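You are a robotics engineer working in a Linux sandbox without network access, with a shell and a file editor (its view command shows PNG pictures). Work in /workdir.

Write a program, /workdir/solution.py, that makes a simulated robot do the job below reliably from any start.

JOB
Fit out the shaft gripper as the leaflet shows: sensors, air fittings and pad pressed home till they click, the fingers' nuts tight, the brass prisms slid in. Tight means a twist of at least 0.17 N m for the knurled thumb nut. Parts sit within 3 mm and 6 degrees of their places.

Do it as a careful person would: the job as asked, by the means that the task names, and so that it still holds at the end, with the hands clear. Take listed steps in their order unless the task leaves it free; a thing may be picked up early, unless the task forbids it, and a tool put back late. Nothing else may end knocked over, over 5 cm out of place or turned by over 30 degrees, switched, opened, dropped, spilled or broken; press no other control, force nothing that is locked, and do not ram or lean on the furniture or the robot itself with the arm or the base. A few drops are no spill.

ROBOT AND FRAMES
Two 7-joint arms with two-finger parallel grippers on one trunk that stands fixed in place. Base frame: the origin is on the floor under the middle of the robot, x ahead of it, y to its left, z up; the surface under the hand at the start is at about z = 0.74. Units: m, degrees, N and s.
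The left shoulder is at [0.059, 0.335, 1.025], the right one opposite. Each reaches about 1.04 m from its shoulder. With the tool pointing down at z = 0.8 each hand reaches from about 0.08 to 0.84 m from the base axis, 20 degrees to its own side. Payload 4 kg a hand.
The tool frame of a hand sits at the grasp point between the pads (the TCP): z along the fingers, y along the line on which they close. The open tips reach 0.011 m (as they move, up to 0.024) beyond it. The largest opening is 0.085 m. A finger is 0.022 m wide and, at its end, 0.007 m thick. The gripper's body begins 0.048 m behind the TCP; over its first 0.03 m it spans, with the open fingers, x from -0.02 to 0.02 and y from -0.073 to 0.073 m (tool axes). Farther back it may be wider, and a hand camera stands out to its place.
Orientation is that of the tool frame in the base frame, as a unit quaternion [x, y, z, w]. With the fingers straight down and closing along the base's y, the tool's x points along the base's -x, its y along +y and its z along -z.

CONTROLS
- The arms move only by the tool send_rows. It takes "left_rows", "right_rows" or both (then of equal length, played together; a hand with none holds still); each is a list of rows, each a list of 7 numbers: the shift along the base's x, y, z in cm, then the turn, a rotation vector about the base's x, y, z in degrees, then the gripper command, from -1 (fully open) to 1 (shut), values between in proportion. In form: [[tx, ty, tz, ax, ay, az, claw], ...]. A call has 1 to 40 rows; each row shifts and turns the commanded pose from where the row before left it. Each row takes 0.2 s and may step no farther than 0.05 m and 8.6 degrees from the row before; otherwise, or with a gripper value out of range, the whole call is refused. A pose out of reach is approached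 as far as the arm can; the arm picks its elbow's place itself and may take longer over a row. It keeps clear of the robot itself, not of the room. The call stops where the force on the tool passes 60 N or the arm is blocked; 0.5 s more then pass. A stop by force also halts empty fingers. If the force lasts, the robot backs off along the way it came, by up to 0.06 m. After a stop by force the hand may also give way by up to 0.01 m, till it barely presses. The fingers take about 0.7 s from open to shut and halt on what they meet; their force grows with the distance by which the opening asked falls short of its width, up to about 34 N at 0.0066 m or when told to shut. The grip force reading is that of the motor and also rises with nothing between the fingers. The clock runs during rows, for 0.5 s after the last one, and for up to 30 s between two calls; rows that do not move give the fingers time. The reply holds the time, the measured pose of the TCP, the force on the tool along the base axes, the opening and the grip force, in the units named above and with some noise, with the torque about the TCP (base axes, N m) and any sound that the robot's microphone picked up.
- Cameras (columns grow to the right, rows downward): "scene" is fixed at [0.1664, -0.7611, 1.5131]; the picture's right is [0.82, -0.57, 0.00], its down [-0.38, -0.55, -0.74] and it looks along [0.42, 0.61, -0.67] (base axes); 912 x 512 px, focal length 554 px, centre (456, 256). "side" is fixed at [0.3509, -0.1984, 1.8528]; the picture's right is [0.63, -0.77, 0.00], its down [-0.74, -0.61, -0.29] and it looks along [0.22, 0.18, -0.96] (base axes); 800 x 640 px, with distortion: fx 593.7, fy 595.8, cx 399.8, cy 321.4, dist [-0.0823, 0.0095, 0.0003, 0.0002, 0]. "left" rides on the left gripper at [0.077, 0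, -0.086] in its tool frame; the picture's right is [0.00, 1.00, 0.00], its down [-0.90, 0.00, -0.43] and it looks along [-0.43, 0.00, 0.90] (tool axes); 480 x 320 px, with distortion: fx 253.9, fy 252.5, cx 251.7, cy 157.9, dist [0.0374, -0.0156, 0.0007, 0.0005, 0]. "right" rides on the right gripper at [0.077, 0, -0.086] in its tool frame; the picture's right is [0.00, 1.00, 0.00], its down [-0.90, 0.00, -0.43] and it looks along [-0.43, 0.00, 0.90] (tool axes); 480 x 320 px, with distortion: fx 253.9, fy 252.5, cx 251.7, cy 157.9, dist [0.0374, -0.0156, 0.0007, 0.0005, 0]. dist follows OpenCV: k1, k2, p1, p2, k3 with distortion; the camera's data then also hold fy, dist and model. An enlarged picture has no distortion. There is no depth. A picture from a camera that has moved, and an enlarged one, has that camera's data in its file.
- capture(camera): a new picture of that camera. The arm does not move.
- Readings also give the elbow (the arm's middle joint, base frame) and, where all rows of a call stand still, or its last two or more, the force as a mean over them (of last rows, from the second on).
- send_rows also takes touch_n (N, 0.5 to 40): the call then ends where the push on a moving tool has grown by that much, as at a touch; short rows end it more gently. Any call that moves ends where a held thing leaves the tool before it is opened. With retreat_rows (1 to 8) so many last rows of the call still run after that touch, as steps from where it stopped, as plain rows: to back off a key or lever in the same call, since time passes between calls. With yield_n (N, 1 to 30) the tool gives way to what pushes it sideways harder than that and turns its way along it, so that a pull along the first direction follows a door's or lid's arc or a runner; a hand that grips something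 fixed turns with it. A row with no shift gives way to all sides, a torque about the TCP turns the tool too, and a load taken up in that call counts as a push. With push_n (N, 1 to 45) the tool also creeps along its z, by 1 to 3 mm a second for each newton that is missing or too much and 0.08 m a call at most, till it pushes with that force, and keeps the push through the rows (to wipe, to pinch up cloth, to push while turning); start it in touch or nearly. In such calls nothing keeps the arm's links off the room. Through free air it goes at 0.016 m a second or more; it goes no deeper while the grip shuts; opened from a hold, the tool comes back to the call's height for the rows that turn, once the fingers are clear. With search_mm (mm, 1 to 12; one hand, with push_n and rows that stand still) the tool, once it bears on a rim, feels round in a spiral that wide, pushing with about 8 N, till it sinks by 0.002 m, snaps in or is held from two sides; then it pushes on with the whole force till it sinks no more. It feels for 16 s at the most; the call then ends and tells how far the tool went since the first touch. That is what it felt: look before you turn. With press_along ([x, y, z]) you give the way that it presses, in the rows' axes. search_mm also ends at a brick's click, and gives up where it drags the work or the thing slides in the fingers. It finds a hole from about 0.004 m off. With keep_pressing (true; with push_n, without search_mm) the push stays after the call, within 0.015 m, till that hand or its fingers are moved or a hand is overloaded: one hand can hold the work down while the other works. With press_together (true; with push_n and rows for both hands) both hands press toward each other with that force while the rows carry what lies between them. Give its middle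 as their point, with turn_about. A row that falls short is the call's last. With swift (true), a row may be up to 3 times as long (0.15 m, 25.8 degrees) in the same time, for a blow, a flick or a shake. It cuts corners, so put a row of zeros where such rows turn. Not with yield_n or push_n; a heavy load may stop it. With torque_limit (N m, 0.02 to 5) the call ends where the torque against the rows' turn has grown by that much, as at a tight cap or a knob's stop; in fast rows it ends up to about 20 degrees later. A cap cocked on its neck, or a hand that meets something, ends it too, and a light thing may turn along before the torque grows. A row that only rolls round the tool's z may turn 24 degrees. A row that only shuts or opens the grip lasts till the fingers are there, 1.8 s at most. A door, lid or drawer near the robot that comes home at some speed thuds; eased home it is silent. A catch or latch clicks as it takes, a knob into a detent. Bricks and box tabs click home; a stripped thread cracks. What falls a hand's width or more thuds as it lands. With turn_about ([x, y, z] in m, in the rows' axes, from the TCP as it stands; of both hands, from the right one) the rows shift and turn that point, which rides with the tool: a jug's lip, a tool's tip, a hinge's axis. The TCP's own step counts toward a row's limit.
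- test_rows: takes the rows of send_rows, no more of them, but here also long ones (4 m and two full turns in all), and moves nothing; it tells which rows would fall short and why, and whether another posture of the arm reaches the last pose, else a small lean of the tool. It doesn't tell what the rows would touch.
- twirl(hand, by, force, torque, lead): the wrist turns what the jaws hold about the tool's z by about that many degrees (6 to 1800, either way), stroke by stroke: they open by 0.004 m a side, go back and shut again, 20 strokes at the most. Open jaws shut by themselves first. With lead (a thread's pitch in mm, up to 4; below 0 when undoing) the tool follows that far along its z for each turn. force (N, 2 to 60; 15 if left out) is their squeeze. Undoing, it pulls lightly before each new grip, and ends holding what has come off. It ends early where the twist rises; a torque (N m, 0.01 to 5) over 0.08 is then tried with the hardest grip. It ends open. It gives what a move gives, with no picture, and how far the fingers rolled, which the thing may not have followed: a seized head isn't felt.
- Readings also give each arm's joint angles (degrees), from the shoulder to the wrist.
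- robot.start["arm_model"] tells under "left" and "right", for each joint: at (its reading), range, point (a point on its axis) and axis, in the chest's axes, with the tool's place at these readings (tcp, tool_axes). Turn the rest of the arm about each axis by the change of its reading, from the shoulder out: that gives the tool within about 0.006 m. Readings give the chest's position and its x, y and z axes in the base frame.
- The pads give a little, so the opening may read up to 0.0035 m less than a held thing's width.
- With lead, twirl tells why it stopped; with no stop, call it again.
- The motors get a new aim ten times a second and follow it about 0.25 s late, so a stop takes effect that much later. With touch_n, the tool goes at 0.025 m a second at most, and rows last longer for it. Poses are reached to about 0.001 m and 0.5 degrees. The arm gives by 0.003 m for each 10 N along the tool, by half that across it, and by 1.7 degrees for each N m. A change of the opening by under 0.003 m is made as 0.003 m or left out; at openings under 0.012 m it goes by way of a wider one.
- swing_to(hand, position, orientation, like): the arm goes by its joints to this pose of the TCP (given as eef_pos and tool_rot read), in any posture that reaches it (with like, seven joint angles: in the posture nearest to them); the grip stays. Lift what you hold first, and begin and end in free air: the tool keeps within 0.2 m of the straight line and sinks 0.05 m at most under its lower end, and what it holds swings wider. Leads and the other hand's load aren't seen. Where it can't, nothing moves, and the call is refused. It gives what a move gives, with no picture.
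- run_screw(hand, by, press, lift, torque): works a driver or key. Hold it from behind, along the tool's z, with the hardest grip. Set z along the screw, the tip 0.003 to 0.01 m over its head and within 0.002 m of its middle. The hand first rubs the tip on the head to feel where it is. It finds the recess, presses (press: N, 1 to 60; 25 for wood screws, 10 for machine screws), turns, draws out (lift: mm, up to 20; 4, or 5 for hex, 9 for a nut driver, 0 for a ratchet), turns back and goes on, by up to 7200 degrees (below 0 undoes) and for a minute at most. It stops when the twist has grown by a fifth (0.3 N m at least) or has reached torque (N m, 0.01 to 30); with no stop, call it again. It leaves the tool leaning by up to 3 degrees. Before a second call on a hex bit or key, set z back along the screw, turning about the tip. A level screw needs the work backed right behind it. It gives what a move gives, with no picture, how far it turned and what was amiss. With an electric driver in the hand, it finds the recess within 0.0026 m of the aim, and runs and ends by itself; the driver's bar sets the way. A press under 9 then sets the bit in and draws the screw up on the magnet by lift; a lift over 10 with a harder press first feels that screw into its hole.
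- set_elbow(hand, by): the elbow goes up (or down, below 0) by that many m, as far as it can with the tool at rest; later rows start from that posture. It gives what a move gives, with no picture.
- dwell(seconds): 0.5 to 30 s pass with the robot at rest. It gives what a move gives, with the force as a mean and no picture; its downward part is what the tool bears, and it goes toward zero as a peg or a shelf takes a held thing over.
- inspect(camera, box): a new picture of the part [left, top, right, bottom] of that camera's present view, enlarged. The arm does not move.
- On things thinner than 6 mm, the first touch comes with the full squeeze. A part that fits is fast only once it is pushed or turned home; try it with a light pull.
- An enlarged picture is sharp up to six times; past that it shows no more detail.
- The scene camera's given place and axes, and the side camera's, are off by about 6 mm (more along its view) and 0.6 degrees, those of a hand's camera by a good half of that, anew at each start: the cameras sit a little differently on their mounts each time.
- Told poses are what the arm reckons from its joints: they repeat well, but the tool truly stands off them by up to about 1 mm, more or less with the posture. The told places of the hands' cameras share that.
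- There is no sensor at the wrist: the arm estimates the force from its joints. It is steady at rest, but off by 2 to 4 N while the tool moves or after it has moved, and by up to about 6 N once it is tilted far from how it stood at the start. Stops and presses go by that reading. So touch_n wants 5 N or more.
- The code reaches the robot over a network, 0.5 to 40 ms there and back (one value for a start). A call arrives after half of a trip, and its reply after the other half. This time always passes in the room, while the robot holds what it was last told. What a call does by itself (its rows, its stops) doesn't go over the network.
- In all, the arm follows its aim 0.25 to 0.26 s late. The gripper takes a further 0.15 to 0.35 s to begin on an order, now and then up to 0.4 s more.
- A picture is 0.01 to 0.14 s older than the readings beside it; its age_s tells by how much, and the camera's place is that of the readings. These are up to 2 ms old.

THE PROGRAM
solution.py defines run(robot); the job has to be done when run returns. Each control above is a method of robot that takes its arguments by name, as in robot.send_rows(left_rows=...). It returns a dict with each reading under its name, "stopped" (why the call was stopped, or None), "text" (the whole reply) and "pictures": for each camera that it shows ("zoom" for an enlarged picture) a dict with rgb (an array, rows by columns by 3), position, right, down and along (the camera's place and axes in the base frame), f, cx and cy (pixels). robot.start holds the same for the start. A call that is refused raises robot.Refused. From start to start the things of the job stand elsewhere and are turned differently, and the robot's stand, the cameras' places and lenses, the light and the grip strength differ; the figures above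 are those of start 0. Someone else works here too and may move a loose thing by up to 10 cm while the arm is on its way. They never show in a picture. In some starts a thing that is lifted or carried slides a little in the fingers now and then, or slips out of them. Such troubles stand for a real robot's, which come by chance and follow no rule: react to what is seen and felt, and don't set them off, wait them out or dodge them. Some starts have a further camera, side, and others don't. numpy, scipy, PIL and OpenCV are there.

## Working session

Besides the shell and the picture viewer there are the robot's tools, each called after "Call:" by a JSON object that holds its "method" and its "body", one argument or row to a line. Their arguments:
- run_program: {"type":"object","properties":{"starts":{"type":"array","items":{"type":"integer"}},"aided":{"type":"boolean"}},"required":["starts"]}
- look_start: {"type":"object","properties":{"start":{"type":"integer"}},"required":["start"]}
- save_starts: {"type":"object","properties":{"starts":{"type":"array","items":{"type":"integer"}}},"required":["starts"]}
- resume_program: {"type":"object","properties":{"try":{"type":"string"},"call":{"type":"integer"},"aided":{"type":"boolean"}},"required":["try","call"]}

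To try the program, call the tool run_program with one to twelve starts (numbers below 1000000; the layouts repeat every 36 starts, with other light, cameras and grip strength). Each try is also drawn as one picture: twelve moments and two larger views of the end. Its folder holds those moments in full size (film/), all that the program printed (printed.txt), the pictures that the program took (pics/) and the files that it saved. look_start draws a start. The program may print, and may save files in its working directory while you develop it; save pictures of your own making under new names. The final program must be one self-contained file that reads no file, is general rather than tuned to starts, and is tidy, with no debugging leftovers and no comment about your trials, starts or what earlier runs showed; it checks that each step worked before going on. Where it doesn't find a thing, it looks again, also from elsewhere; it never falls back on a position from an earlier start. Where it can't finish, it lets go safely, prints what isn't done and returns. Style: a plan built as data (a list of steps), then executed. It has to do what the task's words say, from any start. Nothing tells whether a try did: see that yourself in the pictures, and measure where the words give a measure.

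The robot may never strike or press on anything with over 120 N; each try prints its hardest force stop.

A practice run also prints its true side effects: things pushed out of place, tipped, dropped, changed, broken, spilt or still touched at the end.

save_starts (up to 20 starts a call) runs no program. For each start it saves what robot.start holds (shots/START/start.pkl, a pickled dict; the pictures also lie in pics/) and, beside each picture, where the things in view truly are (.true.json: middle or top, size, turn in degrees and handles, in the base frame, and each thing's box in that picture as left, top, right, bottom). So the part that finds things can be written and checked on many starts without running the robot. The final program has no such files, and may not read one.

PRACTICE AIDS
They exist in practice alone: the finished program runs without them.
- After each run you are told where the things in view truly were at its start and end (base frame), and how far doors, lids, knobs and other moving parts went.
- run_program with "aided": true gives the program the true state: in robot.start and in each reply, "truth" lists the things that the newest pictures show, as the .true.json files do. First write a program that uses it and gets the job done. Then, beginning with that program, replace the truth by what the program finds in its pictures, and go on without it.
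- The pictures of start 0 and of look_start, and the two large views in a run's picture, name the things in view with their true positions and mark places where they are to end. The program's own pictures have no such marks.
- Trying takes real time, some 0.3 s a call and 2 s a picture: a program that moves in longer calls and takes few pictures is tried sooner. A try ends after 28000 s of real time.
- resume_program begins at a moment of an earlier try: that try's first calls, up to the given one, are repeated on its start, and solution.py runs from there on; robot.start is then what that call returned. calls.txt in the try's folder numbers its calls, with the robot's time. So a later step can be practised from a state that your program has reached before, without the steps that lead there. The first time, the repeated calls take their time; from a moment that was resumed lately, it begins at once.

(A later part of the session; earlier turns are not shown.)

View /workdir/v/ends_040.png

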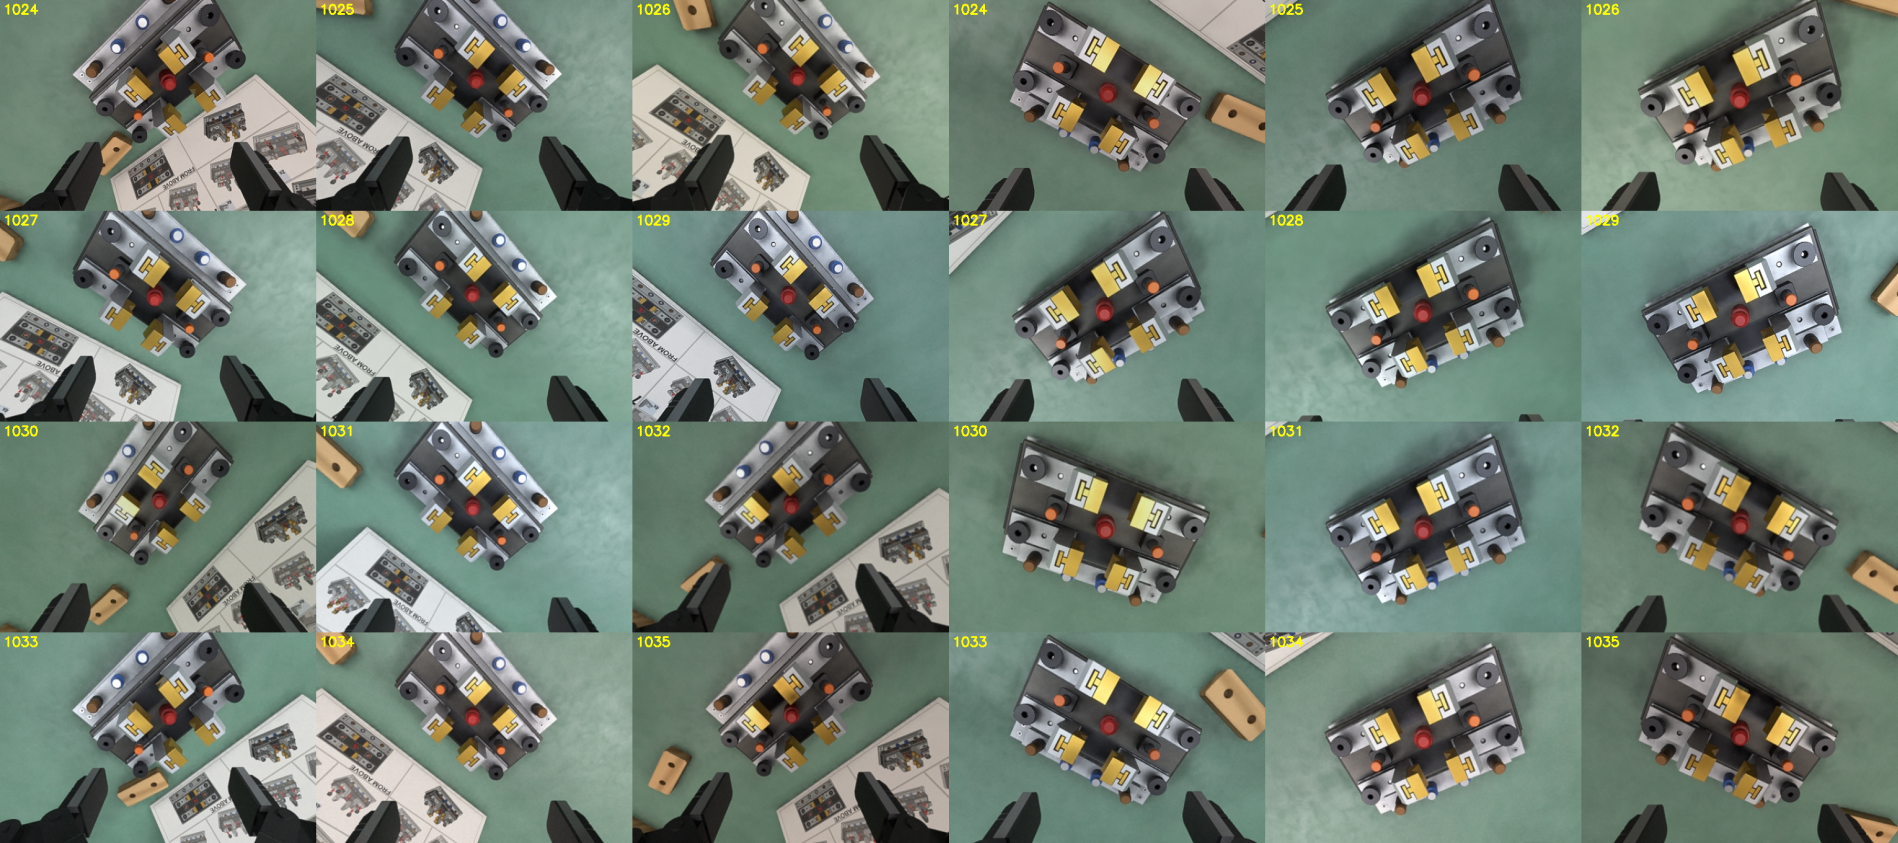

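```bash
cd /workdir; sed -n 70,125p runs/040_start1024/calls.txt | awk '{printf "%s %s %s; ",$1,$2,substr($4,1,4)}'
```

```text
70 87.2 send; 71 87.3 insp; 72 90.5 send; 73 90.5 insp; 74 90.8 insp; 75 91.8 insp; 76 92.0 insp; 77 92.2 insp; 78 106.5 send; 79 106.5 insp; 80 108.0 send; 81 110.3 send; 82 111.4 send; 83 111.5 insp; 84 114.7 send; 85 116.0 send; 86 117.4 send; 87 117.4 insp; 88 118.9 send; 89 120.0 send; 90 121.7 send; 91 122.4 send; 92 123.1 send; 93 123.9 send; 94 124.6 send; 95 125.3 send; 96 126.1 send; 97 127.2 send; 98 128.3 send; 99 129.7 send; 100 129.7 insp; 101 133.9 send; 102 134.0 insp; 103 135.3 send; 104 137.7 send; 105 139.0 send; 106 139.1 insp; 107 142.6 send; 108 142.7 insp; 109 143.0 insp; 110 144.6 send; 111 144.7 insp; 112 145.0 insp; 113 146.3 send; 114 147.9 send; 115 148.7 send; 116 149.4 send; 117 150.1 send; 118 150.9 send; 119 151.6 send; 120 152.3 send; 121 153.1 send; 122 153.8 send; 123 154.9 send; 124 156.1 send; 125 157.4 send; 
```

```bash
cd /workdir; cat > solution.py <<'EOF'
def run(robot):
    print({k: v for k, v in robot.start.items() if k in ("heard", "time_s") or k.endswith(("eef_pos", "wrist_force"))})
EOF
```

```text
(no output)
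```

Call:
{"method": "resume_program", "body": {
  "try": "040_start1024",
  "call": 95
}}

```text
start 1024: the program ran to its end; ended at 125 s after 0 calls; force stops 0; side effects: pusher is still touched; picture: runs/041_start1024/film.png
truly, at the start (base frame, m): gripper finger middle [0.865, 0.334, 0.776], turned 139.0 degrees; prism insert middle [0.619, -0.233, 0.758], turned 100.0 degrees; gripper finger middle [0.511, -0.017, 0.776], turned -7.0 degrees; prism insert middle [0.527, -0.292, 0.758], turned -179.0 degrees; gripper finger middle [0.44, 0.243, 0.776], turned -167.0 degrees; prism insert middle [0.599, -0.325, 0.758], turned 173.0 degrees; gripper finger middle [0.556, 0.424, 0.776], turned 37.0 degrees; prism insert middle [0.502, -0.368, 0.758], turned 72.0 degrees; knurled thumb nut middle [0.645, 0.181, 0.752], turned -86.0 degrees; knurled thumb nut middle [0.654, 0.32, 0.752], turned -10.0 degrees; knurled thumb nut middle [0.714, 0.394, 0.752], turned 114.0 degrees; knurled thumb nut middle [0.751, 0.248, 0.752], turned -52.0 degrees; proximity sensor middle [0.745, -0.17, 0.775], turned -81.0 degrees; throttle valve middle [0.566, -0.15, 0.758], turned 49.0 degrees; air silencer middle [0.734, -0.396, 0.76], turned -143.0 degrees; proximity sensor middle [0.753, -0.225, 0.775], turned -81.0 degrees
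truly, at the end (base frame, m): gripper finger middle [0.865, 0.334, 0.776], turned 139.0 degrees; prism insert middle [0.619, -0.233, 0.758], turned 100.0 degrees; gripper finger middle [0.511, -0.017, 0.776], turned -7.0 degrees; prism insert middle [0.527, -0.292, 0.758], turned -179.0 degrees; gripper finger middle [0.44, 0.243, 0.776], turned -167.0 degrees; prism insert middle [0.599, -0.325, 0.758], turned 173.0 degrees; gripper finger middle [0.556, 0.424, 0.776], turned 37.0 degrees; prism insert middle [0.502, -0.368, 0.758], turned 72.0 degrees; knurled thumb nut middle [0.645, 0.181, 0.752], turned -86.0 degrees; knurled thumb nut middle [0.654, 0.32, 0.752], turned -10.0 degrees; knurled thumb nut middle [0.714, 0.394, 0.752], turned 114.0 degrees; knurled thumb nut middle [0.751, 0.248, 0.752], turned -52.0 degrees; proximity sensor middle [0.745, -0.17, 0.775], turned -81.0 degrees; throttle valve middle [0.566, -0.15, 0.758], turned 49.0 degrees; air silencer middle [0.734, -0.396, 0.76], turned -143.0 degrees; proximity sensor middle [0.753, -0.225, 0.775], turned -81.0 degrees
{'time_s': 125.3, 'left_eef_pos': [0.4196, 0.4497, 1.0594], 'left_wrist_force': [-2.3, -0.6, 0.3], 'right_eef_pos': [0.6844, 0.0222, 0.8614], 'right_wrist_force': [0.9, -0.5, 14.5]}
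```

Call:
{"method": "resume_program", "body": {
  "try": "040_start1024",
  "call": 96
}}

```text
start 1024: the program ran to its end; ended at 126 s after 0 calls; force stops 0; side effects: pusher is still touched; picture: runs/042_start1024/film.png
truly, at the start (base frame, m): gripper finger middle [0.865, 0.334, 0.776], turned 139.0 degrees; prism insert middle [0.619, -0.233, 0.758], turned 100.0 degrees; gripper finger middle [0.511, -0.017, 0.776], turned -7.0 degrees; prism insert middle [0.527, -0.292, 0.758], turned -179.0 degrees; gripper finger middle [0.44, 0.243, 0.776], turned -167.0 degrees; prism insert middle [0.599, -0.325, 0.758], turned 173.0 degrees; gripper finger middle [0.556, 0.424, 0.776], turned 37.0 degrees; prism insert middle [0.502, -0.368, 0.758], turned 72.0 degrees; knurled thumb nut middle [0.645, 0.181, 0.752], turned -86.0 degrees; knurled thumb nut middle [0.654, 0.32, 0.752], turned -10.0 degrees; knurled thumb nut middle [0.714, 0.394, 0.752], turned 114.0 degrees; knurled thumb nut middle [0.751, 0.248, 0.752], turned -52.0 degrees; proximity sensor middle [0.745, -0.17, 0.775], turned -81.0 degrees; throttle valve middle [0.566, -0.15, 0.758], turned 49.0 degrees; air silencer middle [0.734, -0.396, 0.76], turned -143.0 degrees; proximity sensor middle [0.753, -0.225, 0.775], turned -81.0 degrees
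truly, at the end (base frame, m): gripper finger middle [0.865, 0.334, 0.776], turned 139.0 degrees; prism insert middle [0.619, -0.233, 0.758], turned 100.0 degrees; gripper finger middle [0.511, -0.017, 0.776], turned -7.0 degrees; prism insert middle [0.527, -0.292, 0.758], turned -179.0 degrees; gripper finger middle [0.44, 0.243, 0.776], turned -167.0 degrees; prism insert middle [0.599, -0.325, 0.758], turned 173.0 degrees; gripper finger middle [0.556, 0.424, 0.776], turned 37.0 degrees; prism insert middle [0.502, -0.368, 0.758], turned 72.0 degrees; knurled thumb nut middle [0.645, 0.181, 0.752], turned -86.0 degrees; knurled thumb nut middle [0.654, 0.32, 0.752], turned -10.0 degrees; knurled thumb nut middle [0.714, 0.394, 0.752], turned 114.0 degrees; knurled thumb nut middle [0.751, 0.248, 0.752], turned -52.0 degrees; proximity sensor middle [0.745, -0.17, 0.775], turned -81.0 degrees; throttle valve middle [0.566, -0.15, 0.758], turned 49.0 degrees; air silencer middle [0.734, -0.396, 0.76], turned -143.0 degrees; proximity sensor middle [0.753, -0.225, 0.775], turned -81.0 degrees
{'time_s': 126.1, 'left_eef_pos': [0.4196, 0.4497, 1.0594], 'left_wrist_force': [-2.2, -0.6, 0.2], 'right_eef_pos': [0.6844, 0.0222, 0.8605], 'right_wrist_force': [-0.8, -0.9, 17.3], 'heard': 'snap'}
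```

```bash
cd /workdir; cp solution.py /tmp/probe.py; python build.py; md5sum solution.py /tmp/final_b.py runs/040_start1024/solution.py runs/039_start1012/solution.py
```

```text
2139 lines
d9d6a681eec73bd22b4268aff825e8f5  solution.py
d9d6a681eec73bd22b4268aff825e8f5  /tmp/final_b.py
d9d6a681eec73bd22b4268aff825e8f5  runs/040_start1024/solution.py
d9d6a681eec73bd22b4268aff825e8f5  runs/039_start1012/solution.py
```

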